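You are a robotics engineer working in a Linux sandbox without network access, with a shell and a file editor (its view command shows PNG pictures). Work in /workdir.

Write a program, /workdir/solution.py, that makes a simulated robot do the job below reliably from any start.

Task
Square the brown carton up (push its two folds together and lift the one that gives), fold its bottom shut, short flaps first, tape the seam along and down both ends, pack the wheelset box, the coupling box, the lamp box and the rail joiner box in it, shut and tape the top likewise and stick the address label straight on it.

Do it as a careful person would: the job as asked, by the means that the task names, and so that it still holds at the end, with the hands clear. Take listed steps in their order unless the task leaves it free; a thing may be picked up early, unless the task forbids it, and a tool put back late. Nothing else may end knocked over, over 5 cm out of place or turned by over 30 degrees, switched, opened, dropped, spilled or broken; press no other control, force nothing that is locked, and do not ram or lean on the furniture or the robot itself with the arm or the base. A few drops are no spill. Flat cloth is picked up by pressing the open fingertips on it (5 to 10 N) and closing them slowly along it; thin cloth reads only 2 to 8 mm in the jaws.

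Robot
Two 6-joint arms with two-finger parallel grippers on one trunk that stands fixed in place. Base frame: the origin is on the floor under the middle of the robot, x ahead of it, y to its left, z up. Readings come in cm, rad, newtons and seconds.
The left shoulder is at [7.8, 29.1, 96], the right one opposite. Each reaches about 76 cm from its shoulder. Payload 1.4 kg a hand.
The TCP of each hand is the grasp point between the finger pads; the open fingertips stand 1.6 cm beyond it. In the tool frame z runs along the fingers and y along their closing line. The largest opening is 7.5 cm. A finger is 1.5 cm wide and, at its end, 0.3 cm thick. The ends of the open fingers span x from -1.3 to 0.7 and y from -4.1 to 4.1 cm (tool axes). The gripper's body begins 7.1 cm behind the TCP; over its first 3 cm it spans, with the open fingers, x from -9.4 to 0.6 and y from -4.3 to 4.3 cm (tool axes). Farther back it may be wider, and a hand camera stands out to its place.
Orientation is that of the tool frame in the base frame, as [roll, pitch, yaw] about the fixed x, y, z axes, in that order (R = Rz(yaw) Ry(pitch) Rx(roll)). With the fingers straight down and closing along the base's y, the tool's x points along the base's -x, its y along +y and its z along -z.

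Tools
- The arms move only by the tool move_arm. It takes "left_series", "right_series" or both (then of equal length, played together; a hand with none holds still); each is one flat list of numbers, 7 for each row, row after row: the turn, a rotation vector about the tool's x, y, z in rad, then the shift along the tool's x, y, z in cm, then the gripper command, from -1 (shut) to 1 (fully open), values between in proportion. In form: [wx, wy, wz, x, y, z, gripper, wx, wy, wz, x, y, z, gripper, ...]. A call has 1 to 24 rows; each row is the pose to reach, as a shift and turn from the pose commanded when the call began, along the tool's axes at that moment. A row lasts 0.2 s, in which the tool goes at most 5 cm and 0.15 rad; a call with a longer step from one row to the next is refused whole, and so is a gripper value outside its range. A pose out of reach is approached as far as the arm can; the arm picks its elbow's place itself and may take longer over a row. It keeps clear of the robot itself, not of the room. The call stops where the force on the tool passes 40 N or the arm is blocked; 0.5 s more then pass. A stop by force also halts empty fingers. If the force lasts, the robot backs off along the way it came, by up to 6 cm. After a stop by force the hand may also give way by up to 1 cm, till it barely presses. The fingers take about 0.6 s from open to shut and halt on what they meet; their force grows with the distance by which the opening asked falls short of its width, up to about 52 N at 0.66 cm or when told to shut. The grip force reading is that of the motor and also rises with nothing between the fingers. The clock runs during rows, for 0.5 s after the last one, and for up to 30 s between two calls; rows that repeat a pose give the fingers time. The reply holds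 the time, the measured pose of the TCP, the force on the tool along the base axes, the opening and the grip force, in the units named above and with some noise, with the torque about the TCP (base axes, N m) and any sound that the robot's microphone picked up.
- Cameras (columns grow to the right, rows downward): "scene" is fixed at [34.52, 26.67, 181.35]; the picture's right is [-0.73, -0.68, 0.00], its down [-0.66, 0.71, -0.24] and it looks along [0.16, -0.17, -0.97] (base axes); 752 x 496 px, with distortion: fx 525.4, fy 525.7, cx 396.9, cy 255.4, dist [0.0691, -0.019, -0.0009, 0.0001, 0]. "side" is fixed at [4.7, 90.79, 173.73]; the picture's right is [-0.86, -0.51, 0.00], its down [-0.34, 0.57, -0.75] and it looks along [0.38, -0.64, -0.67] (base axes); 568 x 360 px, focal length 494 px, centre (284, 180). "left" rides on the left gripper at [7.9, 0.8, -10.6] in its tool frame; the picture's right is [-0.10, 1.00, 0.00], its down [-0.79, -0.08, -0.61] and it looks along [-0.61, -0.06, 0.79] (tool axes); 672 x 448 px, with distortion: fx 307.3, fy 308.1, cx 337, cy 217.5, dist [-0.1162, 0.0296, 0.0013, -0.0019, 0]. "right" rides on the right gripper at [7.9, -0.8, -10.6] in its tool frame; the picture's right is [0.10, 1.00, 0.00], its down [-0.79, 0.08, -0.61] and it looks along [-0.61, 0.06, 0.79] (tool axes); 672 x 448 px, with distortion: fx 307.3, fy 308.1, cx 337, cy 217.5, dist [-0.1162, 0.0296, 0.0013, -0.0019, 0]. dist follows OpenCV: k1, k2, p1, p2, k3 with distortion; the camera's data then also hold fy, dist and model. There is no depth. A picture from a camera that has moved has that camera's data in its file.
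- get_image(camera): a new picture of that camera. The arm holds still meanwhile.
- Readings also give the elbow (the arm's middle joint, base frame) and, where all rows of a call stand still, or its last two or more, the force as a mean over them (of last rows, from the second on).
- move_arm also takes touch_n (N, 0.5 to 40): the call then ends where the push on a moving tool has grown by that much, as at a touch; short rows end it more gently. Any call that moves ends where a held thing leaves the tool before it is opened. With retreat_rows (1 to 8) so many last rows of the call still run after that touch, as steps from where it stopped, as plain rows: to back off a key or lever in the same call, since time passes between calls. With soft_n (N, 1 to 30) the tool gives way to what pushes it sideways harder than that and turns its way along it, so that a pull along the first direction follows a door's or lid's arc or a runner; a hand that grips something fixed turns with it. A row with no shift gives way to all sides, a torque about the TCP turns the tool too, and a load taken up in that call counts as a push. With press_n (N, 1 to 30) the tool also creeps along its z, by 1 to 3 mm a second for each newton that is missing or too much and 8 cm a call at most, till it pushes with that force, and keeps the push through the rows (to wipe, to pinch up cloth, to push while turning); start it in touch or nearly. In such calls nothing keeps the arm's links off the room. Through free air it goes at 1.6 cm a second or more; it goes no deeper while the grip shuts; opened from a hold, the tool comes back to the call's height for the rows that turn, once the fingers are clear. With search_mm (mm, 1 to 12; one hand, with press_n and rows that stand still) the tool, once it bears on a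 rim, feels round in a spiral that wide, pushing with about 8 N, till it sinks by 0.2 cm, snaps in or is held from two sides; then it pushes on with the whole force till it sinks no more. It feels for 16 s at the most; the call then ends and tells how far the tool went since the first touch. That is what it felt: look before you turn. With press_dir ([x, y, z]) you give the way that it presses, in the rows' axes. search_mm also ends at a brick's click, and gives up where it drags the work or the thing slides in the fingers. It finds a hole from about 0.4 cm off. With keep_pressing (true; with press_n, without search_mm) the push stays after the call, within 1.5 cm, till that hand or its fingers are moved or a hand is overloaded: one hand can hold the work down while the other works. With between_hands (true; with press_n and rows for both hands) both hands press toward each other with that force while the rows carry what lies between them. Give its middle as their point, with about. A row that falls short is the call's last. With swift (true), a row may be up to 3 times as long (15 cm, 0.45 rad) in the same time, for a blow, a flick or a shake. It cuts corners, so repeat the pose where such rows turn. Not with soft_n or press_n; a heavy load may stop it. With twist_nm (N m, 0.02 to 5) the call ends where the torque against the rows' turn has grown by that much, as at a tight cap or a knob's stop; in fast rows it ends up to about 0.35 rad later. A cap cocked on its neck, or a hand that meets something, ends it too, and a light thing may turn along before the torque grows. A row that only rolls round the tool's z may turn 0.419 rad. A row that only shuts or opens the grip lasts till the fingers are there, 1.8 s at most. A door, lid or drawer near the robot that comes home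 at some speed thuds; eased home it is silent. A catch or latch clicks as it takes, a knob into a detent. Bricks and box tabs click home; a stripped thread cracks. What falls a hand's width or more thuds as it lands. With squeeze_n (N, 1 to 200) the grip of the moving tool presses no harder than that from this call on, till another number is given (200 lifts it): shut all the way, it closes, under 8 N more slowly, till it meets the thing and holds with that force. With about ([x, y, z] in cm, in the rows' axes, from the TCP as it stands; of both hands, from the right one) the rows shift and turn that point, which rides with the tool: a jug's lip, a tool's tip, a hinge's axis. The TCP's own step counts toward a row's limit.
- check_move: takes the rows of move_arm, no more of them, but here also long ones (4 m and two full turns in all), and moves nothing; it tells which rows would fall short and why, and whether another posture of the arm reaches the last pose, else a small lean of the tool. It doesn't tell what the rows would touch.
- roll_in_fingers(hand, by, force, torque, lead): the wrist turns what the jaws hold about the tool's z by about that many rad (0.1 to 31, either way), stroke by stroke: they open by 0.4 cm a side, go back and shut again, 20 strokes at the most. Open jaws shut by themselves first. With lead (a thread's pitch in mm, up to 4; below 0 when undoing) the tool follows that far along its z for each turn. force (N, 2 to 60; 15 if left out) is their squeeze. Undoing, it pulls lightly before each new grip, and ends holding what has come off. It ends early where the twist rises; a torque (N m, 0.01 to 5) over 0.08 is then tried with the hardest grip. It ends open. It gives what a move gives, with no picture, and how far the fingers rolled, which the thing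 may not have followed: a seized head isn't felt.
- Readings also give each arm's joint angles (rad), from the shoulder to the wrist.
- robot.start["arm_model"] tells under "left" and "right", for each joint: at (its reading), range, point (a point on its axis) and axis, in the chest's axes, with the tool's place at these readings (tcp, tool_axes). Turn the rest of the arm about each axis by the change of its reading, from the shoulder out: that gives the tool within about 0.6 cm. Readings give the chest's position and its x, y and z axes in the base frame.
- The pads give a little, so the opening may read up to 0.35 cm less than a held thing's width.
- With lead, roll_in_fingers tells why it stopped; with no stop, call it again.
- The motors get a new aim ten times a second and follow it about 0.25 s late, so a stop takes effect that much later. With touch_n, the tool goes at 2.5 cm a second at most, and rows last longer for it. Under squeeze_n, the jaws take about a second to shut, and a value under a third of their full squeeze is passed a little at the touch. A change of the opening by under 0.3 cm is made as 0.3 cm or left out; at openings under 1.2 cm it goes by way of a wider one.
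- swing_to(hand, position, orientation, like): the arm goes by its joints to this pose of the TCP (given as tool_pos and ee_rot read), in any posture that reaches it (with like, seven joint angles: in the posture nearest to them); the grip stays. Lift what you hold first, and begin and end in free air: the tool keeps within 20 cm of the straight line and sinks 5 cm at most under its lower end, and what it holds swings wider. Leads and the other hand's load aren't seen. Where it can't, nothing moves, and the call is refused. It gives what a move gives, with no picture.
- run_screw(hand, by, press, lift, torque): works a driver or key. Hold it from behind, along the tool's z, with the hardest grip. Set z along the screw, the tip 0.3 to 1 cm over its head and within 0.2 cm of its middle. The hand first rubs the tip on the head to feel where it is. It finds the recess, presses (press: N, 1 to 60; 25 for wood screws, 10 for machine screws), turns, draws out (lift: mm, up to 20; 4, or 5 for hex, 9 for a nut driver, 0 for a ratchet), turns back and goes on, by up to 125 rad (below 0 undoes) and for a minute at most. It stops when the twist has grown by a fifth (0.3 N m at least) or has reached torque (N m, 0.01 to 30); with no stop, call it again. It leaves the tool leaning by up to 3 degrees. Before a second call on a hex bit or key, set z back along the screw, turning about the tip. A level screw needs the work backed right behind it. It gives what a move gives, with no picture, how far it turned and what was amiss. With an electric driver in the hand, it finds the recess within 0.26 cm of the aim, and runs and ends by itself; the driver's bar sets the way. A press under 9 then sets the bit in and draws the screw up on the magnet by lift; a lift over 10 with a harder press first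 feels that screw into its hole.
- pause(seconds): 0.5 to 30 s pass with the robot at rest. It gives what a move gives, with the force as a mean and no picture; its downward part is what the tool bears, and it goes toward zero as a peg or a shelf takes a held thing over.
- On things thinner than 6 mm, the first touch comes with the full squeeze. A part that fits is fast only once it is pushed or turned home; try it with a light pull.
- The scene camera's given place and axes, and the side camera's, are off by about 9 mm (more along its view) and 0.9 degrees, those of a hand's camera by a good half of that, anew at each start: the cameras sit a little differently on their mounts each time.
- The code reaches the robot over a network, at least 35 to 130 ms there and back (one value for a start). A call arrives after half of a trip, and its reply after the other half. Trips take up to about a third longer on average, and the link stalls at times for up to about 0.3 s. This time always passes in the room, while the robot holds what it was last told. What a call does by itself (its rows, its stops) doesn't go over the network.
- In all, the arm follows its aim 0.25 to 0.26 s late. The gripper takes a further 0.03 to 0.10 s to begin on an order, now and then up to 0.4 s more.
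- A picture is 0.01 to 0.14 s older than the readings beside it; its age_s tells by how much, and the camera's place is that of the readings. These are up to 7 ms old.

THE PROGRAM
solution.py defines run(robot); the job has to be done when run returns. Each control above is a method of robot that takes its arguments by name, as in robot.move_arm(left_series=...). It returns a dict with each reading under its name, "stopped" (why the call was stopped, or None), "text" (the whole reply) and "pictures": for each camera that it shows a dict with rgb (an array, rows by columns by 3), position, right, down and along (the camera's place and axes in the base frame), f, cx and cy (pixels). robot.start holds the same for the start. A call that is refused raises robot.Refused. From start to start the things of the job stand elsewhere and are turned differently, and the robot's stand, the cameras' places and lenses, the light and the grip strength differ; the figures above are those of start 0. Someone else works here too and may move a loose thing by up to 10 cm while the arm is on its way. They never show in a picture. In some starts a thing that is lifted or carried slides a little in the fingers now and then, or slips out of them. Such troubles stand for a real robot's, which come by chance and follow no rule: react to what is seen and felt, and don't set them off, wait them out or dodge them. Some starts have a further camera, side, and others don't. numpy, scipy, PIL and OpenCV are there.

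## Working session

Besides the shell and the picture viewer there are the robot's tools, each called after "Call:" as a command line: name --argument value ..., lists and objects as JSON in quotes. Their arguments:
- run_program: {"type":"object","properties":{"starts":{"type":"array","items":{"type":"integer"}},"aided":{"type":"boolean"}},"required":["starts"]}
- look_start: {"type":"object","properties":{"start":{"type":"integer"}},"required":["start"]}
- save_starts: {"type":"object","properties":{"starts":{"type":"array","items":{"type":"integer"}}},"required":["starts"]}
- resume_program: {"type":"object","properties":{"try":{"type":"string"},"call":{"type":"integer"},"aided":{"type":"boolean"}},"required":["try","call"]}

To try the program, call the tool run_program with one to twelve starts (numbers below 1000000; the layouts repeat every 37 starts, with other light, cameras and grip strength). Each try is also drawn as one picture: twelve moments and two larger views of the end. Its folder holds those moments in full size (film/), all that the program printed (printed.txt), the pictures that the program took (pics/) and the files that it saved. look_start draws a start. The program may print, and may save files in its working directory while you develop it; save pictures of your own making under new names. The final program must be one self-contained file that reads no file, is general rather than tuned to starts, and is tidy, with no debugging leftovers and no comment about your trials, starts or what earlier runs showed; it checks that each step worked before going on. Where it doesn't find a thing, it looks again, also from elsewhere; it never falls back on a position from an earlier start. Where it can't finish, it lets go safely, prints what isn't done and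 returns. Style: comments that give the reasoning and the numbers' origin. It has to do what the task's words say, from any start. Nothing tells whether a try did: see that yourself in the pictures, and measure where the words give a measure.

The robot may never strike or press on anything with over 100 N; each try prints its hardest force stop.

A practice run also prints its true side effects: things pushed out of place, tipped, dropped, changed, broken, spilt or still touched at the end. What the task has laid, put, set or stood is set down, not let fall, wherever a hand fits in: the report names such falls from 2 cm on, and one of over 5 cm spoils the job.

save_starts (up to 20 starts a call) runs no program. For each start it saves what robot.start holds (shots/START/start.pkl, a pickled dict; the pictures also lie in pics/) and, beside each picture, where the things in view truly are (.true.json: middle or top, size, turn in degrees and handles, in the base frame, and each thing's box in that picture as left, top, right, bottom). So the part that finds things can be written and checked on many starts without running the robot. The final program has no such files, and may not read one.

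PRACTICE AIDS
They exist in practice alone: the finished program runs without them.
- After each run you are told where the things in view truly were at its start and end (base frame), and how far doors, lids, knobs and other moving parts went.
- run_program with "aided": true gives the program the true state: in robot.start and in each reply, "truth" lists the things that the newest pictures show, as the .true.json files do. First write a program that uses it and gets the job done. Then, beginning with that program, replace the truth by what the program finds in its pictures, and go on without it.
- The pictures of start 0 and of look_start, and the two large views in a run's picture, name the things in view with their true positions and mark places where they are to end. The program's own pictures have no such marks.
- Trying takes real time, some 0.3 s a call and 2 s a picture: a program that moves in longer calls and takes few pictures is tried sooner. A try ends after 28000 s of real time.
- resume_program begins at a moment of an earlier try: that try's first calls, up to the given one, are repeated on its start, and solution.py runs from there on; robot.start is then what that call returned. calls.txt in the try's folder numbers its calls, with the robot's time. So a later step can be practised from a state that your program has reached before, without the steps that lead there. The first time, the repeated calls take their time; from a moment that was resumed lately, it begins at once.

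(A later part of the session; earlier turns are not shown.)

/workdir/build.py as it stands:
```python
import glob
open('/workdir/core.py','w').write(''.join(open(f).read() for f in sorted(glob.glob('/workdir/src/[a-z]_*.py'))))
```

```bash
cd /workdir && sed -n 400,720p src/f_job.py
```

```text
        Lower, the carton is lifted shut; higher, the fingertip slips over it."""
        height = 0.95
        for _ in range(8):
            if self.places["flat carton"].differs(self.flat_spot(), 2.5, 9):
                self.drag_flat(self.flat_spot())
            change = self.raise_wall(height)
            if not change:
                return
            height += change
            self.search("flat carton")
        raise Snag("the flat carton doesn't open")

    def raise_wall(self, height):
        """Pushes the folds together and lifts the right one till its wall is upright; the
        left fingertip stands on the bench as a stop. If the carton stays flat, it gives how
        much higher the next try should be."""
        rig, left, right = self.rig, self.left, self.right
        stop_pose = rz(15) @ ry(-12) @ aim(-90, 24, 90)
        low_pose = rz(-12) @ ry(-14) @ rx(30) @ aim(0, 0)
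        wall = 2 * HALF_X

        def beside(flat, up=2.2):
            return {left: Goal(flat.at(0.3, HALF_Y + 1.5, up), flat.R @ stop_pose, gap=0),
                    right: Goal(flat.at(0.3, -HALF_Y - wall - 1.5, up), flat.R @ low_pose, gap=0)}

        def squeeze(*stations):
            """Lifts and pushes; gives how far apart the folds then are."""
            rig.move({left: [Goal(stop, left.goal.R, -0.6 * force * along - 6 * Z) for _, force in stations],
                      right: [Goal(start + up * Z, flat.R @ low_pose, force * along) for up, force in stations]},
                     step=0.5)
            return length(right.tip - left.tip)

        def arc(angle, high_pose):
            # The creases push back with 8 N at first and 4 N at last. Only a harder push,
            # aimed toward the other fold, keeps the lower wall on the bench.
            push = rx(-0.7 * angle) @ Y * np.interp(angle, (35, 70), (12, 7))
            return Goal(start - 0.5 * Z + (along * (1 - cos(angle)) + Z * sin(angle)) * wall,
                        flat.R @ blend(low_pose, high_pose, (angle - 20) / 60), flat.R @ push)

        def let_go(change):
            rig.move({hand: [Goal(hand.tip - hand.goal.R[:, 2], hand.goal.R), goal]
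                      for hand, goal in beside(flat, 4).items()})
            return change

        flat = self.reach_for("flat carton", beside, "scene")
        along = flat.R @ Y
        rig.move({hand: [goal._replace(push=-4 * Z)] for hand, goal in beside(flat, 0.2).items()}, step=0.5)
        rig.go(left, Goal(left.tip, left.goal.R, -6 * Z))
        rig.settle(right, Goal(right.tip + height * Z, right.goal.R), within=0.07)
        rig.shift(right, 3.6 * along, step=0.5)
        stop, start = left.tip, right.tip
        flat_length = squeeze((1, 4), (2.5, 4))
        # The creases give at 10 to 16 N.
        if flat_length < 2 * HALF_Y + wall - 1.5 or squeeze((2.5, 10), (2.5, 19)) < flat_length - 2.5:
            return let_go(-0.2)
        squeeze((2.5, 12))
        high_pose = rig.choose(right, [rz(5) @ ry(-a) @ rx(b) @ aim(0, 0) for a, b in ((32, 32), (38, 37), (44, 42))],
                               lambda pose: [arc(a, pose) for a in (50, 90)], without=("flat carton",))
        rig.go(right, arc(20, high_pose), arc(35, high_pose), step=1)
        # With the wall raised by 35 degrees, the folds are 1.6 cm closer than when flat;
        # the harder push adds 0.5 cm to that in the readings.
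        closer = flat_length - length(right.tip - left.tip)
        if not 1.1 < closer < 3.5:
            rig.go(right, arc(15, high_pose), Goal(start, flat.R @ low_pose, along * 2), step=1)
            return let_go(0.16 if closer < 2 else -0.12)
        # The stop has to make way for the left wall. Friction on the bench takes over.
        bear = flat.R @ vec(0, 2, -11)
        rig.go(right, *[arc(a, high_pose) for a in range(45, 80, 10)], arc(82, high_pose)._replace(push=bear), step=1.2)
        rig.go(left, Goal(stop + 0.5 * Z + along, left.goal.R), Goal(stop + 3 * Z + 4 * along, left.goal.R))
        rig.go(right, arc(90, high_pose)._replace(push=bear), step=1.2)
        del rig.obstacles["flat carton"]
        self.note_carton(Carton(Place(start + along * (wall + HALF_Y + 0.3) - flat.R @ X * 0.3, flat.yaw), True, False))
        return 0

    def lean_over(self):
        """The creases spring back by about 50 degrees. So the carton is leant 45 degrees
        past square by a fingertip on its upper wall, and kept so while they creep."""
        rig, left, right = self.rig, self.left, self.right
        place, begin = self.carton.place, int(90 + self.carton.shear)
        pose = place.R @ ry(-25) @ aim(-90, 20, 90)
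        # The creases of the lower wall lie one card up, and the fingertip two more above that.
        pivot = vec(*place.at(0, -2 - HALF_X * sin(self.carton.shear), 0)[:2], BENCH + 2 * CARD)

        def on_top(angle, radius):
            return Goal(pivot + place.R @ vec(0, -cos(angle), sin(angle)) * radius, pose, gap=0)

        top = on_top(begin, 2 * HALF_X)
        rig.travel({left: top._replace(p=top.p + 3 * Z)})
        pivot += (0.3 - rig.feel({left: top._replace(p=top.p + 0.3 * Z, push=-5 * Z)})) * Z
        if length(right.tip - place.p) < 20:
            rig.shift(right, 1.5 * Z - place.R @ Y * 3)
        rig.go(left, *[on_top(a, 13.9) for a in range(begin, 125, 10)], on_top(130, 14.1), on_top(136, 14.1), step=1.2)
        rig.pause(10)
        rig.go(left, *[on_top(a, 14.3) for a in (130, 120, 110, 100, 88)], on_top(88, 18), step=1.2)
        self.note_carton(self.carton._replace(shear=0))

    # -- Turning --------------------------------------------------------------------------

    def tumble(self, grip, radius, after):
        """A quarter turn, near side up. The carton is pinched between two fingertips on its
        end walls, at grip (x and z), off its centre of mass toward the side that is to come
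        up. Lifted by radius, it swings round under its own weight; it is set down as after.
        """
        after = after.grounded()
        end = Place(after.place.at(grip[1], 0, -grip[0]), after.place.yaw)
        # Swinging, the far side reaches out by the radius, which must stay short of the card.
        high = Place(vec(min(end.p[0] - 2, 61 - radius), end.p[1], BENCH + radius + 0.6), end.yaw)

        def path(place):
            start = Place(place.at(grip[0], 0, grip[1]), place.yaw)
            return [start, Place(start.p + (high.p - start.p) * (0.4, 0.15, 0.5), start.yaw), high,
                    Place(end.p + end.R @ vec(-1.5, 0, 1.2), end.yaw), Place(end.p + 0.1 * Z, end.yaw)]

        # 4 N hold the carton's 1 N with room to spare, and still let it swing.
        self.attitudes = [after, self.carton._replace(place=after.place).grounded()]
        self.carry(path, 4)
        self.note_carton(after)
        self.see_carton()
        if self.carton.lying != after.lying:
            raise Snag("the carton has swung back")

    def bring(self, spot):
        """Slides the carton to a spot, unless it is about there."""
        target = self.carton._replace(place=spot).grounded()
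        if self.carton.place.differs(target.place, 3, 8):
            self.carry(lambda place: [place, target.place], 6)
            self.note_carton(target)
            self.see_carton()

    def carry(self, path, force):
        """Pinches the end walls and takes the line between the fingertips along a path,
        which is a function of the carton's place."""
        rig = self.rig

        def touch(hand, style, axis, half, force=0):
            azimuth, tilt = style
            R = aim(axis.yaw / 2 - hand.side * azimuth, tilt, 90 * hand.side)
            # The corner on the camera's side is the one that touches.
            return Goal(axis.at(0, hand.side * half, 0) - 0.7 * R[:, 0], R, axis.R @ Y * -hand.side * force, 0)

        styles = {hand: rig.choose(hand, [(first - less, tilt) for tilt in (70, 62, 54) for less in (0, 8, 16)],
                                   lambda style: [touch(hand, style, axis, half) for axis in path(self.carton.place)
                                                  for half in (END, END + 3)], without=("carton",))
                  for hand, first in ((self.left, 65), (self.right, 72))}

        def pinch(axis, half, force=0):
            return {hand: touch(hand, style, axis, half, force) for hand, style in styles.items()}

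        def follow(stations):
            rig.move({hand: [goals[hand] for goals in stations] for hand in styles}, step=1)

        axes = path(self.approach(lambda place: pinch(path(place)[0], END + 3)))
        half = END - rig.feel(pinch(axes[0], END, force), before=0.9, beyond=1.3, stride=0.3)
        follow([pinch(axis, half, force) for axis in axes[1:3]])
        if axes[3:]:
            rig.pause(2)   # for the swing to die down
            follow([pinch(axis, half, force) for axis in axes[3:]])
        follow([pinch(axes[-1], half + away) for away in (1, 3.5)])

    def work_spot(self, least_y=14, from_board=16.5):
        return Place(vec(np.clip(self.front + 10, 45, 48), max(least_y, self.board_edge + from_board), 0), WORK_YAW)

    def packing_spot(self):
        """Farther left, to leave room for handing the boxes over."""
        return self.work_spot(25, 28)._replace(yaw=-16)

    def stand_up(self):
        """The open tube would shear in a pinch, so each hand grips a short flap. The wrists
        pitch through only half the turn; then they take a new grip, one after the other."""
        if not self.carton.lying:
            return
        rig = self.rig
        spot = self.work_spot()._replace(yaw=0)
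        if self.carton.place.p[1] > 24:   # too far left for the right hand to face its flap
            self.bring(Place(vec(49, max(19, spot.p[1]), 0), 0))

        def on_flap(hand, start, grip, turned, up=0.7, out=0, gap=None):
            """A grip is how far across the flap it is, and the tilt it would have at no turn."""
            across, tilt = grip
            share = min(turned / 45, 1)
            middle = start.p + (spot.p - start.p) * share
            middle[2] = BENCH + OPEN * sin(turned) + (MID_X + CARD / 2) * cos(turned) + up
            R = rz(start.yaw * (1 - share)) @ ry(turned)
            return Goal(middle + R @ vec(2.6 - OPEN - out, hand.side * MID_Y, across), R @ aim(0, tilt), gap=gap)

        def easiest(hand, across, tilts, turns):
            return rig.choose(hand, [(across, tilt) for tilt in tilts], lambda grip: [
                on_flap(hand, self.carton.place, grip, turned, out=out) for turned in turns for out in (0, 2)],
                without=("carton",))

        # Low on the flap at first, for the fingers' slanted backs to clear the upper flap.
        first = {hand: easiest(hand, -4.5, range(72, 54, -4), (0, 45)) for hand in rig.hands}
        second = {hand: easiest(hand, 1, range(108, 140, 5), (45, 90)) for hand in rig.hands}
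        start = self.approach(lambda place: {
            hand: on_flap(hand, place, (-2.5, 48), 0, out=4.8, gap=4.5) for hand in rig.hands})

        def together(grips, *stations, **options):
            rig.move({hand: [on_flap(hand, start, grip, *station) for station in stations]
                      for hand, grip in grips.items()}, **options)

        together(first, (0, 0, 2.4), (0, 0))
        for hand in rig.hands:
            self.grip_card(hand)
        self.attitudes = [self.carton._replace(place=spot, lying=lying).grounded() for lying in (True, False)]
        together(first, *[(turned,) for turned in (0, 15, 30, 45)], step=1.2)
        for hand, grip in second.items():
            rig.grip(hand, 2)
            together({hand: grip}, (45,))
            self.grip_card(hand)
        together(second, (60,), (75,), (90,), (90, 0.2), step=1.2)
        self.note_carton(self.carton._replace(place=spot, lying=False))
        together(second, (90, 0.2, 0, 3), (90, 0.2, 0, 3))
        rig.move({hand: [Goal(hand.goal.p - 6 * hand.goal.R[:, 2], hand.goal.R)] for hand in rig.hands})
        self.see_carton("shear")
        if self.carton.lying:
            raise Snag("the carton has fallen back")

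    def grip_card(self, hand):
        self.rig.grip(hand, 0, squeeze_n=200)
        if hand.width < 0.12:
            raise Snag("the fingers missed the flap")

    def turn_over(self):
        """Two more quarter turns. The open flaps draw the centre of mass 1.1 cm their way."""
        spot = self.packing_spot()
        if not self.carton.foot_shut:
            self.tumble((-4, -1.1), np.hypot(OPEN - 1.1, MID_X + 4), Carton(spot, True, True))
        if self.carton.lying:
            self.tumble((-3.4, 0), np.hypot(SHUT + 3.4, MID_X), Carton(spot, False, True))

    # -- Folding --------------------------------------------------------------------------

    def fold_short_flaps(self):
        """Both at once, so that the pushes cancel. They spring back by two fifths of their
        deepest fold, so they are pushed as far into the carton as they go."""
        self.bring(self.work_spot())
        rig = self.rig
        fingers = hand_points(0)
        fingers = fingers[fingers[:, 2] > -8] + 0.3 * X

        def on_flap(hand, style, place, angle, force=0, off=0):
            azimuth, roll, x = style
            R = aim(-hand.side * azimuth, np.interp(angle, (60, 134), (60, 28)), hand.side * roll)
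            inward = -hand.side * Y
            outward, normal = inward * sin(angle) + Z * cos(angle), Z * sin(angle) - inward * cos(angle)
            radius = np.interp(angle, (40, 60), (5, 5.6))
            points = fingers @ R.T
            stands_off = -(points @ normal)[points @ outward + radius < FLAP].min()
            tip = (vec(x, hand.side * MID_Y, SHORT_HINGE) + outward * radius
                   + normal * (stands_off + CARD / 2 + off) + 0.3 * R[:, 0])
            return Goal(place.at(*tip), place.R @ R, place.R @ -normal * force, 0)

        begin = {self.left: self.carton.left, self.right: self.carton.right}
        styles = {hand: rig.choose(hand, [(70, 35, 0), (60, 45, 0), (45, 40, -0.5), (30, 30, -1)],
                                   lambda style: [on_flap(hand, style, self.carton.place, a, off=off)
                                                  for a, off in ((0, 3), (70, 3), (90, 0), (134, 0))],
                                   without=("carton",))
                  for hand in rig.hands}
        place = self.approach(lambda place: {hand: on_flap(hand, styles[hand], place, begin[hand], off=3)
                                             for hand in rig.hands})

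        def fold(stations, step):
            rig.move({hand: [on_flap(hand, styles[hand], place, max(a, begin[hand]), *more) for a, *more in stations]
                      for hand in rig.hands}, step=step)

        # A crease takes about 30 N cm once it yields.
        self.note_carton(self.carton._replace(left=80, right=80))
        fold([(0,), (10, 2), (20, 4)] + [(a, 5.5) for a in (30, 40, *range(54, 135, 10))], 0.7)
        rig.pause(2)
        fold([(120, 4), (105, 2), (90, 1), (75,), (70, 0, 2), (40, 0, 4)], 1.5)
        self.note_carton(self.carton._replace(shear=0))
        self.see_carton("shear", "left", "right")
        if min(self.carton.left, self.carton.right) < 62:
            raise Snag("a short flap stands up again")

    def fold_long_flaps(self):
        """Creases the long flaps, the far one first, so that they lean well in."""
        if min(self.carton.left, self.carton.right) < 62:
            self.fold_short_flaps()
        self.bring(self.work_spot())
        for name, side in (("far", 1), ("near", -1)):
            if getattr(self.carton, name) < 28:
                self.roll_flap(name, side)
                self.see_carton("near", "far")
            if getattr(self.carton, name) < 28:
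                raise Snag(f"the {name} flap stands up again")

    def roll_flap(self, name, side):
        """Takes a long flap by its right corner and rolls it in about its crease. A push
        would slide the light carton; a twist doesn't. The short flaps' edges would jam the
        first long flap, so the left hand keeps them down till that flap lies over them."""
        rig, left, right = self.rig, self.left, self.right
        begin = getattr(self.carton, name)

        def corner(place, tilt, angle, out=0, force=0, gap=None):
            R = ry(-side * angle)
            tip = vec(side * MID_X, 0, LONG_HINGE) + R @ vec(0, -8 - out, 5.2)
            return Goal(place.at(*tip), place.R @ R @ aim(90, tilt), -force * Z, gap)

        def bar(place, style, back=0):
            # Leaning, the fingers' slanted backs lie level across the gap, on both short flaps.
            # High up, the wrist has to tilt forward.
            lean, azimuth, x = style
            R = place.R @ ry(-lean - 2.5 * max(back - 6, 0)) @ aim(azimuth - 90, 41, 180)
            return Goal(place.at(x, -5.4, SHORT_HINGE - 0.4) + back * (0.8 * Z + 0.3 * place.R @ Y), R, gap=0)

        def roll(*angles):
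            """The crease's 35 N cm would tip the carton, if the hand didn't bear down."""
            rig.go(right, *[corner(place, tilt, max(a, begin), force=5) for a in angles], step=0.7)

        def ease_in(angle):
            # A free flap bends the wrist by 4 degrees; a jammed one pries the fingers apart.
            roll(angle)
            if length(rotvec(right.R.T @ right.goal.R)) > np.radians(7) or right.width > 0.42:
                rig.go(right, corner(place, tilt, begin), step=0.8)
                raise Snag("the flap is jammed")

        tilt = rig.choose(right, (78, 70, 62), lambda tilt: [
            corner(self.carton.place, tilt, a, out, gap=4.5) for a, out in ((0, 6), (45, 6), (80, 0))],
            without=("carton",))
        style = rig.choose(left, ((8, 8, 0.5), (16, 4, 0.5), (24, 0, 1.5)), lambda style: [
```

```bash
cd /workdir && sed -n 720,1030p src/f_job.py; cat fake.py; cat tr.py; cat ed.py
```

```text
        style = rig.choose(left, ((8, 8, 0.5), (16, 4, 0.5), (24, 0, 1.5)), lambda style: [
            bar(self.carton.place, style, back) for back in (0, 6, 14)], without=("carton",))
        first = side > 0

        def ready(place):
            goals = {right: corner(place, tilt, begin, out=6, gap=4.5)}
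            return {left: bar(place, style, 12), **goals} if first else goals

        place = self.approach(ready)
        if first:
            rig.go(left, bar(place, style, 5))
            rig.go(left, bar(place, style)._replace(push=-4 * Z), step=0.7)
        rig.go(right, corner(place, tilt, begin))
        self.grip_card(right)
        roll(begin)
        ease_in(16)
        ease_in(32)
        if first:
            rig.go(left, *[bar(place, style, back) for back in (2, 6, 14)])
        self.note_carton(self.carton._replace(**{name: 42}))
        roll(45, 58, 70, 82)
        rig.go(right, *[corner(place, tilt, a, force=force) for a, force in ((68, 3), (56, 1), (45, 0))], step=1.2)
        rig.grip(right, 2.5)
        rig.shift(right, place.R @ Y * -6)

    # -- Taping ---------------------------------------------------------------------------

    def tape(self):
        """One hand holds the gun, so the other can't both keep the two flaps down and stay
        out of its way. It keeps them down from the right while their left half is taped;
        then it only has to steady the carton for the whole strip."""
        self.fold_long_flaps()
        self.take_gun()
        if min(self.carton.near, self.carton.far) < 80:
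            self.tack()
        self.lay_strip()
        self.lay_gun_down()
        self.see_carton()

    def roller(self, y, z, lean, push=(0, 0)):
        """The roller at y and z in the seam's plane. Lean is how far the gun's handle is
        ahead of it; the push is along y and z."""
        place = self.carton.place
        return Goal(place.at(0, y, z), place.R @ rx(-lean) @ aim(0, 90), place.R @ vec(0, *push))

    def stroke(self, *stations, step=0.5):
        """Rolls through the stations; gives how often tape was heard coming off the roll."""
        before = self.rig.heard["rip"]
        self.rig.go(self.left, *[self.roller(*station) for station in stations], step=step)
        return self.rig.heard["rip"] - before

    def tack(self):
        rig, left, right = self.rig, self.left, self.right
        top = SHUT + ROLLER_RADIUS

        def astride(place, tilt, angle, force=0, up=0):
            # Each finger's lower corner stays on its flap 5.6 cm from the crease.
            R = place.R @ aim(90, tilt)
            x = MID_X - 5.6 * sin(angle) + CARD / 2 * cos(angle)
            z = LONG_HINGE + 5.6 * cos(angle) + CARD / 2 * sin(angle) + up
            return Goal(place.at(0, -5, z) - 0.7 * R[:, 0], R, -force * Z, min(2 * x, WIDE))

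        tilt = rig.choose(right, (56, 64), lambda tilt: [
            astride(self.carton.place, tilt, a, up=up) for a, up in ((40, 4), (90, 0))], without=("carton",))
        place = self.approach(lambda place: {right: astride(place, tilt, 40, up=4)})
        rig.go(right, *[astride(place, tilt, a, force) for a, force in (
            (40, 0), (50, 3), (60, 7), (70, 10), (80, 12), (90, 14))], step=0.6)
        self.note_carton(self.carton._replace(near=90, far=90, left=90, right=90))
        rig.travel({left: self.roller(3, top + 3.5, 38)})
        top -= rig.feel({left: self.roller(2.5, top, 38, (0, -8))}, before=1.2, stride=0.5)
        rips = self.stroke((9.6, top, 38, (1, -8))) + self.down_left_end(top)
        rig.shift(right, NOTHING, 4 * Z - place.R @ Y * 3, step=1)
        if rips < 3:
            raise Snag("the tape didn't take")

    def down_left_end(self, top):
        """Lifts off at the left edge (rolling over it, the roller would drop), starts again
        right under it, rolls 4 cm down and leans the blade onto the wall to cut."""
        wall, high = END + ROLLER_RADIUS, top - 1.9
        self.stroke((10.4, top + 0.5, 45), (wall + 1.5, top + 0.4, 55), (wall + 1.8, high, 58), step=0.8)
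        wall -= self.rig.feel({self.left: self.roller(wall, high, 58, (-6, 0))}, before=0.8)
        rips = self.stroke((wall, high - 4.2, 58, (-6, -1)))
        cuts = self.rig.heard["snap"]
        for lean in (33, 22):
            if self.rig.heard["snap"] == cuts:
                self.stroke((wall + 0.2, high - 4.2, lean, (-4, 0)))
        self.stroke((wall + 4, high - 3, 30), (wall + 8, top + 4, 20), step=2)
        if self.rig.heard["snap"] == cuts:
            raise Snag("the tape wasn't cut")
        return rips

    def lay_strip(self):
        rig, left, right = self.rig, self.left, self.right
        top, wall = SHUT + ROLLER_RADIUS, -END - ROLLER_RADIUS

        def steady(place, azimuth, up=0, force=0):
            return Goal(place.at(5, -6, SHUT + 0.65 + up), place.R @ aim(azimuth, 75, -10), -force * Z, 0)

        azimuth = rig.choose(right, (117, 112, 107), lambda azimuth: [
            steady(self.carton.place, azimuth, up) for up in (0, 3)], without=("carton",))
        self.note_carton(self.carton.mended(self.look()))
        place = self.approach(lambda place: {right: steady(place, azimuth, 3)})
        rig.feel({right: steady(place, azimuth, force=13)})
        rig.travel({left: self.roller(wall - 2.5, top + 3, 0)})
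        self.stroke((wall - 2.5, 0, 0), step=1.5)
        wall += rig.feel({left: self.roller(wall, 0, 0, (6, 0))}, before=1.2, beyond=2.5, stride=0.6)
        right_end = self.stroke((wall, 4.2, 0, (6, 0)))
        # Still pushing, the roller climbs over the edge and springs onto the top.
        self.stroke((wall + 0.7, 5, 0, (4, 0)), (wall + 0.7, 5.8, 0, (4, 0)), (wall + 2.3, top + 0.2, 0, (2, 0)))
        seam = self.stroke((wall + 3.1, top, 3, (1, -4)), (wall + 4.1, top, 8, (1, -8)), (-4, top, 15, (1, -8)),
                           (2, top, 25, (1, -8)))
        top = place.local(left.p)[2]
        seam += self.stroke((6, top, 30, (1, -8)), (9.6, top, 38, (1, -8)))
        left_end = self.down_left_end(top)
        rig.shift(right, NOTHING, 4 * Z, step=1)
        self.note_carton(self.carton._replace(taped=True))
        # The roll is heard every 2 to 4 cm of tape that sticks.
        if min(right_end, left_end) < 1 or seam < 4:
            raise Snag("the tape didn't take everywhere")

    # -- Packing --------------------------------------------------------------------------

    def pack(self, name):
        """Only the right arm reaches the board, and only the left one down into the carton:
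        the box is handed over by way of the bench. The boxes go side by side on the floor,
        since a pile would be in the short flaps' way."""
        end, row = ((1, 1), (-1, 1), (1, -1), (-1, -1))[list(BOXES).index(name)]
        self.put_boxes_down()
        if name in self.lost:
            self.search(name)
        self.lost.add(name)
        if not self.is_packed(name):
            self.bring(self.packing_spot())
            if self.left_grasp(name, self.places[name], end)[1] < 0.4:
                self.hand_over(name, end)
            self.put_in(name, end, row)
            self.search(name)
            self.see_carton()
            if not self.is_packed(name):
                raise Snag(f"the {name} is not in the carton")
        del self.rig.obstacles[name]

    def is_packed(self, name):
        return self.ground(self.places[name].p) == BENCH + 2 * CARD

    def from_above(self, name, place, end, lean, up=0, tilt=0):
        """The left hand on a box that lies along the x of place. Only leaning, with its
        camera raised toward the carton's end, does the hand fit between the flaps."""
        long, wide, high = self.sizes[name]
        return Goal(place.at(end * min(1.4, long / 2 - 1.6), 0, high - 1) + up * Z,
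                    place.R @ rx(-tilt) @ ry(-end * lean) @ aim(0, 0, 90 + 90 * end), gap=wide + 2.6)

    def left_grasp(self, name, place, end):
        """How the left hand best takes a box, as a function of the height above it, and
        how easy that is."""
        def ease(grasp):
            return self.rig.ease(self.left, [grasp(0), grasp(4.5)], without=(name, "board"))

        grasps = [partial(self.from_above, name, place._replace(yaw=place.yaw + about), end, lean)
                  for lean in (PACKING_LEAN, 8) for about in (0, 180)]
        grasp = max(grasps, key=lambda grasp: min(ease(grasp), 0.6))
        return grasp, ease(grasp)

    def right_grasp(self, name, place, style, up=0):
        """The right hand on a box from behind: tilt, turn against the box, place along it."""
        tilt, skew, x = style
        _, wide, high = self.sizes[name]
        return Goal(place.at(x, 0, high - 1.3) + up * Z, aim(place.yaw + skew, tilt),
                    gap=WIDE if skew else wide + 2.8)

    def grasp_box(self, hand, name, goal):
        rig, box = self.rig, self.places[name]
        rig.go(hand, goal, step=1.2)
        rig.grip(hand, 0, squeeze_n=18)
        if abs(hand.width - self.sizes[name][1]) > 0.6:
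            rig.grip(hand, goal.gap)
            rig.shift(hand, 6 * Z)
            raise Snag(f"the fingers missed the {name}")
        del rig.obstacles[name]
        # Its refuge is over the bench to the left of the carton, where it hides nothing.
        hand.take(name, [(*(box.at(x, 0, 1.6) - goal.p) @ goal.R, 2) for x in (-2, 0, 2)],
                  Goal(vec(self.front + 8, self.carton.place.p[1] + 24 * hand.side, 92), aim(0, 15)))
        hand.source = goal._replace(gap=0), box
        rig.shift(hand, 4.5 * Z)

    def set_box_down(self, hand, goal, place, play):
        name = hand.holds
        self.rig.feel({hand: goal._replace(push=-2 * Z, gap=0)}, before=0.8, stride=0.4)
        hand.let_go()
        self.note(name, place)
        self.rig.grip(hand, self.sizes[name][1] + play)

    def put_boxes_down(self):
        """Takes a box that a snag has left in a hand back to where it came from."""
        for hand in self.rig.hands:
            if hand.holds in BOXES:
                goal, place = hand.source
                self.rig.travel({hand: goal._replace(p=goal.p + 3.5 * Z)})
                self.set_box_down(hand, goal, place, 2)
                self.rig.shift(hand, 4.5 * Z)

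    def hand_over(self, name, end):
        rig, right = self.rig, self.right
        long = self.sizes[name][0]

        def easiest(place):
            place = place._replace(yaw=fold_angle(place.yaw - 20, 180) + 20)
            styles = [(tilt, skew, x) for skew in (0, 15, -15, 28) for x in (0, 1.3 - long / 2)
                      for tilt in (20, 28, 35, 42, 48)]
            return place, rig.choose(right, styles, lambda style: [
                self.right_grasp(name, place, style, up) for up in (0, 4.5)], without=(name, "board"))

        box, style = easiest(self.reach_for(
            name, lambda place: {right: self.right_grasp(name, *easiest(place), 4.5)}, "right"))
        self.grasp_box(right, name, self.right_grasp(name, box, style))
        style = style[0], 0, style[2]   # the fingers have turned it their way
        spots = [Place(vec(self.front + x, max(self.board_edge + 5.5, y), BENCH), yaw)
                 for y in (3, 0, -3) for x in (5, 7) for yaw in (40, 25, 55, 70)]
        spot = rig.choose(self.left, spots, lambda spot: [
            self.from_above(name, spot, end, PACKING_LEAN, up) for up in (0, 4.5)])
        rig.travel({right: self.right_grasp(name, spot, style, 3.5)._replace(gap=0)})
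        self.set_box_down(right, self.right_grasp(name, spot, style), spot, 2)
        rig.shift(right, 4.5 * Z)
        self.search(name)

    def put_in(self, name, end, row):
        rig, hand = self.rig, self.left
        box = self.reach_for(name, lambda place: {hand: self.left_grasp(name, place, end)[0](4.5)}, "left")
        self.grasp_box(hand, name, self.left_grasp(name, box, end)[0](0))
        offset = min(1.4, self.sizes[name][0] / 2 - 1.6)

        def slot(place, x):
            return Place(place.at(x, end * (6.2 - offset), 2 * CARD - SHUT), place.yaw + 90)

        # High up, the wrist has to tilt forward. The tips go out to their row once the hand's
        # body is between the walls; there, only these tilts keep both it and the motor on the
        # back of the wrist off the flaps.
        x, tilt = (3.1, 17) if row > 0 else (-2.2, 1)
        stations = (1.5, 18, 18), (1.3, 11, 12), (0.8, 6, 6), (x, 3, tilt), (x, 0.1 + 0.03 * tilt, tilt)

        def way_in(place):
            return [self.from_above(name, slot(place, x), end, PACKING_LEAN, up, tilt)._replace(gap=None)
                    for x, up, tilt in stations]

        place = self.approach(lambda place: {hand: way_in(place)[0]})
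        *way, floor = way_in(place)
        self.way_out, self.places[name] = way[::-1], slot(place, x)
        rig.go(hand, *way[1:], step=1.2)
        self.set_box_down(hand, floor, slot(place, x), 1.2)
        rig.go(hand, *self.way_out, step=2)
        self.way_out = []

    # -- The label ------------------------------------------------------------------------

    def stick_label(self):
        """The right hand draws the label off its feeder and holds it over the near flap. It
        would stay on that hand's finger, so the left one presses it on before it is let go."""
        rig, left, right = self.rig, self.left, self.right
        held = 1.6 - LABEL[0] / 2   # the fingertips reach 1.6 cm over its end

        def at_end(label, tilt, back=0, up=0, gap=None):
            return Goal(label.at(held - back, 0, up), aim(label.yaw, tilt, -90), gap=gap)

        tilt = rig.choose(right, (78, 72, 66, 60), lambda tilt: [
            at_end(self.places["label"], tilt, back, gap=3) for back in (0, 4)], without=("label",))
        label = self.reach_for("label", lambda label: {right: at_end(label, tilt, 4, gap=3)}, "scene")
        rig.go(right, at_end(label, tilt), step=1)
        rig.grip(right, 0, squeeze_n=200)
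        rig.go(right, at_end(label, tilt, 3.5, 0.5), at_end(label, tilt, 4, 7), step=0.8)
        right.take("label", [(x, -z * 0.3, z, 1) for x in (-3.5, 3.5) for z in (0, 5, 9.5)], right.goal)

        def target(place):
            return Place(place.at(-2.9, 0, SHUT), place.yaw + 90)

        goal = target(self.approach(lambda place: {right: at_end(target(place), 76, up=5)}))
        rig.go(right, at_end(goal, 76, up=1), step=0.8)
        pose = self.carton.place.R @ aim(-20, 25)

        def dab(along, across, force=0, up=0):
            return Goal(goal.at(along, across, up + 0.3), pose, -force * Z, 0)

        rig.travel({left: dab(4, 0, up=3)})
        rig.feel({left: dab(4, 0, 8)})
        bare = self.left.goal.p[2] - dab(0, 0).p[2]
        rig.grip(right, 1)
        right.let_go()
        rig.go(right, at_end(goal, 76, 4, 0.9), at_end(goal, 76, 9, 4), step=0.6)
        rig.shift(left, NOTHING, 2 * Z)
        self.rest(right)
        for along in (4.4, 2.2, 0, -2.2, -4.4):
            rig.go(left, *[dab(along, across, force, bare + up) for across in (0, -2.5, 2.5)
                           for force, up in ((0, 1.5), (0, 0), (8, 0), (0, 0), (0, 1.5))], step=1)
        rig.shift(left, 4 * Z)
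        self.rest()


def run(robot):
    job = Job(robot)
    steps = job.steps()
    for done, (_, step) in enumerate(steps):
        try:
            job.attempt(step)
        except Snag as snag:
            job.give_up()
            print(f"Stopped, since {snag}. Not done: {'; '.join(name for name, _ in steps[done:])}.")
            return
    print("The carton is packed, taped and labelled.")
"""Dry run: ideal arms, truth for sight, no contacts. Finds reach and route troubles."""
import sys, time, core, util, traceback, warnings; warnings.simplefilter("ignore")
from core import *
np.set_printoptions(precision=1,suppress=True,linewidth=200)
class Fake:
    def __init__(s,st): s.start=st; s.r=dict(st); s.n=0; s.rows=0; s.worst=(9,)
    def pause(s,seconds): return s.r
    def move_arm(s,**kw):
        s.n+=1; r=s.r; r['text']='heard: rip, rip, rip, rip, rip, snap'; r['stopped']=None
        for h,side in(('left',1),('right',-1)):
            if h+'_series' not in kw: continue
            rows=np.reshape(kw[h+'_series'],(-1,7)); p0=vec(*r[h+'_tool_pos']); R0=Rotation.from_euler('xyz',r[h+'_ee_rot']).as_matrix(); s.rows+=len(rows)
            assert length(np.diff(rows[:,3:6],axis=0,prepend=0)).max()<5
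            for w in rows:
                p,R=p0+R0@w[3:6],R0@turn(w[:3]); q,m=inverse(side,p+1.6*R[:,2],R)
                k=np.minimum(q-LOWEST,HIGHEST-q)
                s.worst=min(s.worst,(round(float(m),2),h[0],'D' if k.min()>m+1e-6 else 'J%d'%(k.argmin()+1),[f.name for f in traceback.extract_stack() if f.name not in('send','move','go','move_arm','<module>','shift')][-1]))
            r[h+'_tool_pos']=p; r[h+'_ee_rot']=Rotation.from_matrix(R).as_euler('xyz'); r[h+'_gripper_width']=3.75*(w[6]+1)
        return r
class Dry(Job):
    def look(s,camera='scene'): return View(s.robot.start['pictures']['scene'])
    def calibrate(s):
        for poses in SHOWING: s.rig.travel({hand: Goal(vec(x, y, 93), aim(azimuth, 68, 90 * hand.side), gap=0) for hand, (x, y, azimuth) in zip(s.rig.hands, poses)})
    def spot(s,view,name,guesses,reach,swing):
        if name in s.places: return True
        shape=s.shape(name); s.note(name,max((view.find(shape,g,reach,swing) for g in guesses),key=lambda f:f[1])[0]); return True
    def search(s,name): s.rest()
    def reach_for(s,name,goals_of,camera): s.rig.travel(goals_of(s.places[name])); s.what=name; return s.places[name]
    def see_carton(s,*a): s.rest()
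    def approach(s,goals_of): s.rig.travel(goals_of(s.carton.place)); s.what='flap'; return s.carton.place
def feel(s,goals,**k): s.move({h:[g] for h,g in goals.items()}); return 0
Rig.feel=feel; g0=Rig.grip; c0=Rig.choose
def grip(s,hand,gap,**k):
    g0(s,hand,gap,**k)
    if gap==0: hand.width=BOXES[job.what][1][1] if job.what in BOXES else 2.2 if job.what=='gun' else .27
def choose(s,hand,styles,goals_of,without=()):
    st=c0(s,hand,styles,goals_of,without); e=s.ease(hand,goals_of(st),without)
    if e<.5: notes.append('%s:%s ease %.1f'%(traceback.extract_stack()[-2].name,hand.name[0],e))
    return st
Carton.mended=lambda s,v:s; Rig.grip=grip; Rig.choose=choose
core.Hand.command_for=lambda s,goal:(goal.p-goal.R@s.point,goal.R)
for n in map(int,sys.argv[1:]):
    r=Fake(util.load(n)); job=Dry(r); t0=time.time(); notes=[]
    for k,(name,step) in enumerate(job.steps()):
        r.worst=(9,)
        try: step()
        except Snag as e: notes.append(f'FAIL {name}: {e} {[f.name+str(f.lineno) for f in traceback.extract_tb(e.__traceback__)[1:4]]}'); break
        if r.worst[0]<.03: notes.append(f'[{k}]{r.worst}')
    print(n,'calls',r.n,'rows',r.rows,'%.0fs'%(time.time()-t0),*notes,flush=True)
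"tr.py FIRST LAST [run] : the trace of a try; positions in the frame of the carton as the program believed it"
import sys,glob,pickle; from dev import *
d=sorted(glob.glob('runs/'+(sys.argv[3] if len(sys.argv)>3 else '')+'*'))[-1]; a,b=int(sys.argv[1]),int(sys.argv[2]); f=open(d+'/trace.pkl','rb')
fm=lambda v,k=1:'('+','.join('%.*f'%(k,x) for x in v)+')'
while True:
    try: r=pickle.load(f)
    except EOFError: break
    if not a<=r['n']<=b: continue
    c=r['carton']; P=c.place if c else Place(NOTHING,0); out=[]
    for k,h in r['hands'].items():
        g=h['goal']
        if g is not None: out.append(f"{k.upper()}{fm(P.local(h['p']))} e{fm((h['p']-g.p)@P.R)} r{fm(np.degrees(rotvec(h['R']@g.R.T))@P.R,0)} F{fm(h['F']@P.R,0)}"+(' w%.2f'%h['w'] if h['w']>.1 else ''))
    t=true_carton(r['T'],c or Carton(P,True,False))
    if t: t,tilt=t; out.append('| '+fm(P.local(t.place.p))+' y%.0f s%.0f n%.0f f%.0f l%.0f r%.0f'%(t.place.yaw-P.yaw,*t[3:8])+(' tilt%.0f'%tilt if tilt>1.5 else ''))
    print(r['n'],r['by'],*out,*[f'{k}{v}' for k,v in r['heard'].items()])
"tiny editing helper: from ed import *; f=F('src/f_job.py'); f.rep(a,b); f.cut(a,b,new); f.save()"
import os
class F:
    def __init__(s,p='src/f_job.py'): s.p='/workdir/'+p; s.s=open(s.p).read()
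    def rep(s,a,b,n=1):
        assert s.s.count(a)==n or n==0 and a in s.s,(s.s.count(a),a)
        s.s=s.s.replace(a,b)
    def cut(s,a,b,new):
        assert s.s.count(a)==1,(s.s.count(a),a)
        i=s.s.index(a); j=s.s.index(b,i+1); s.s=s.s[:i]+new+s.s[j:]
    def save(s): open(s.p,'w').write(s.s); os.system('python3 /workdir/build.py')
```

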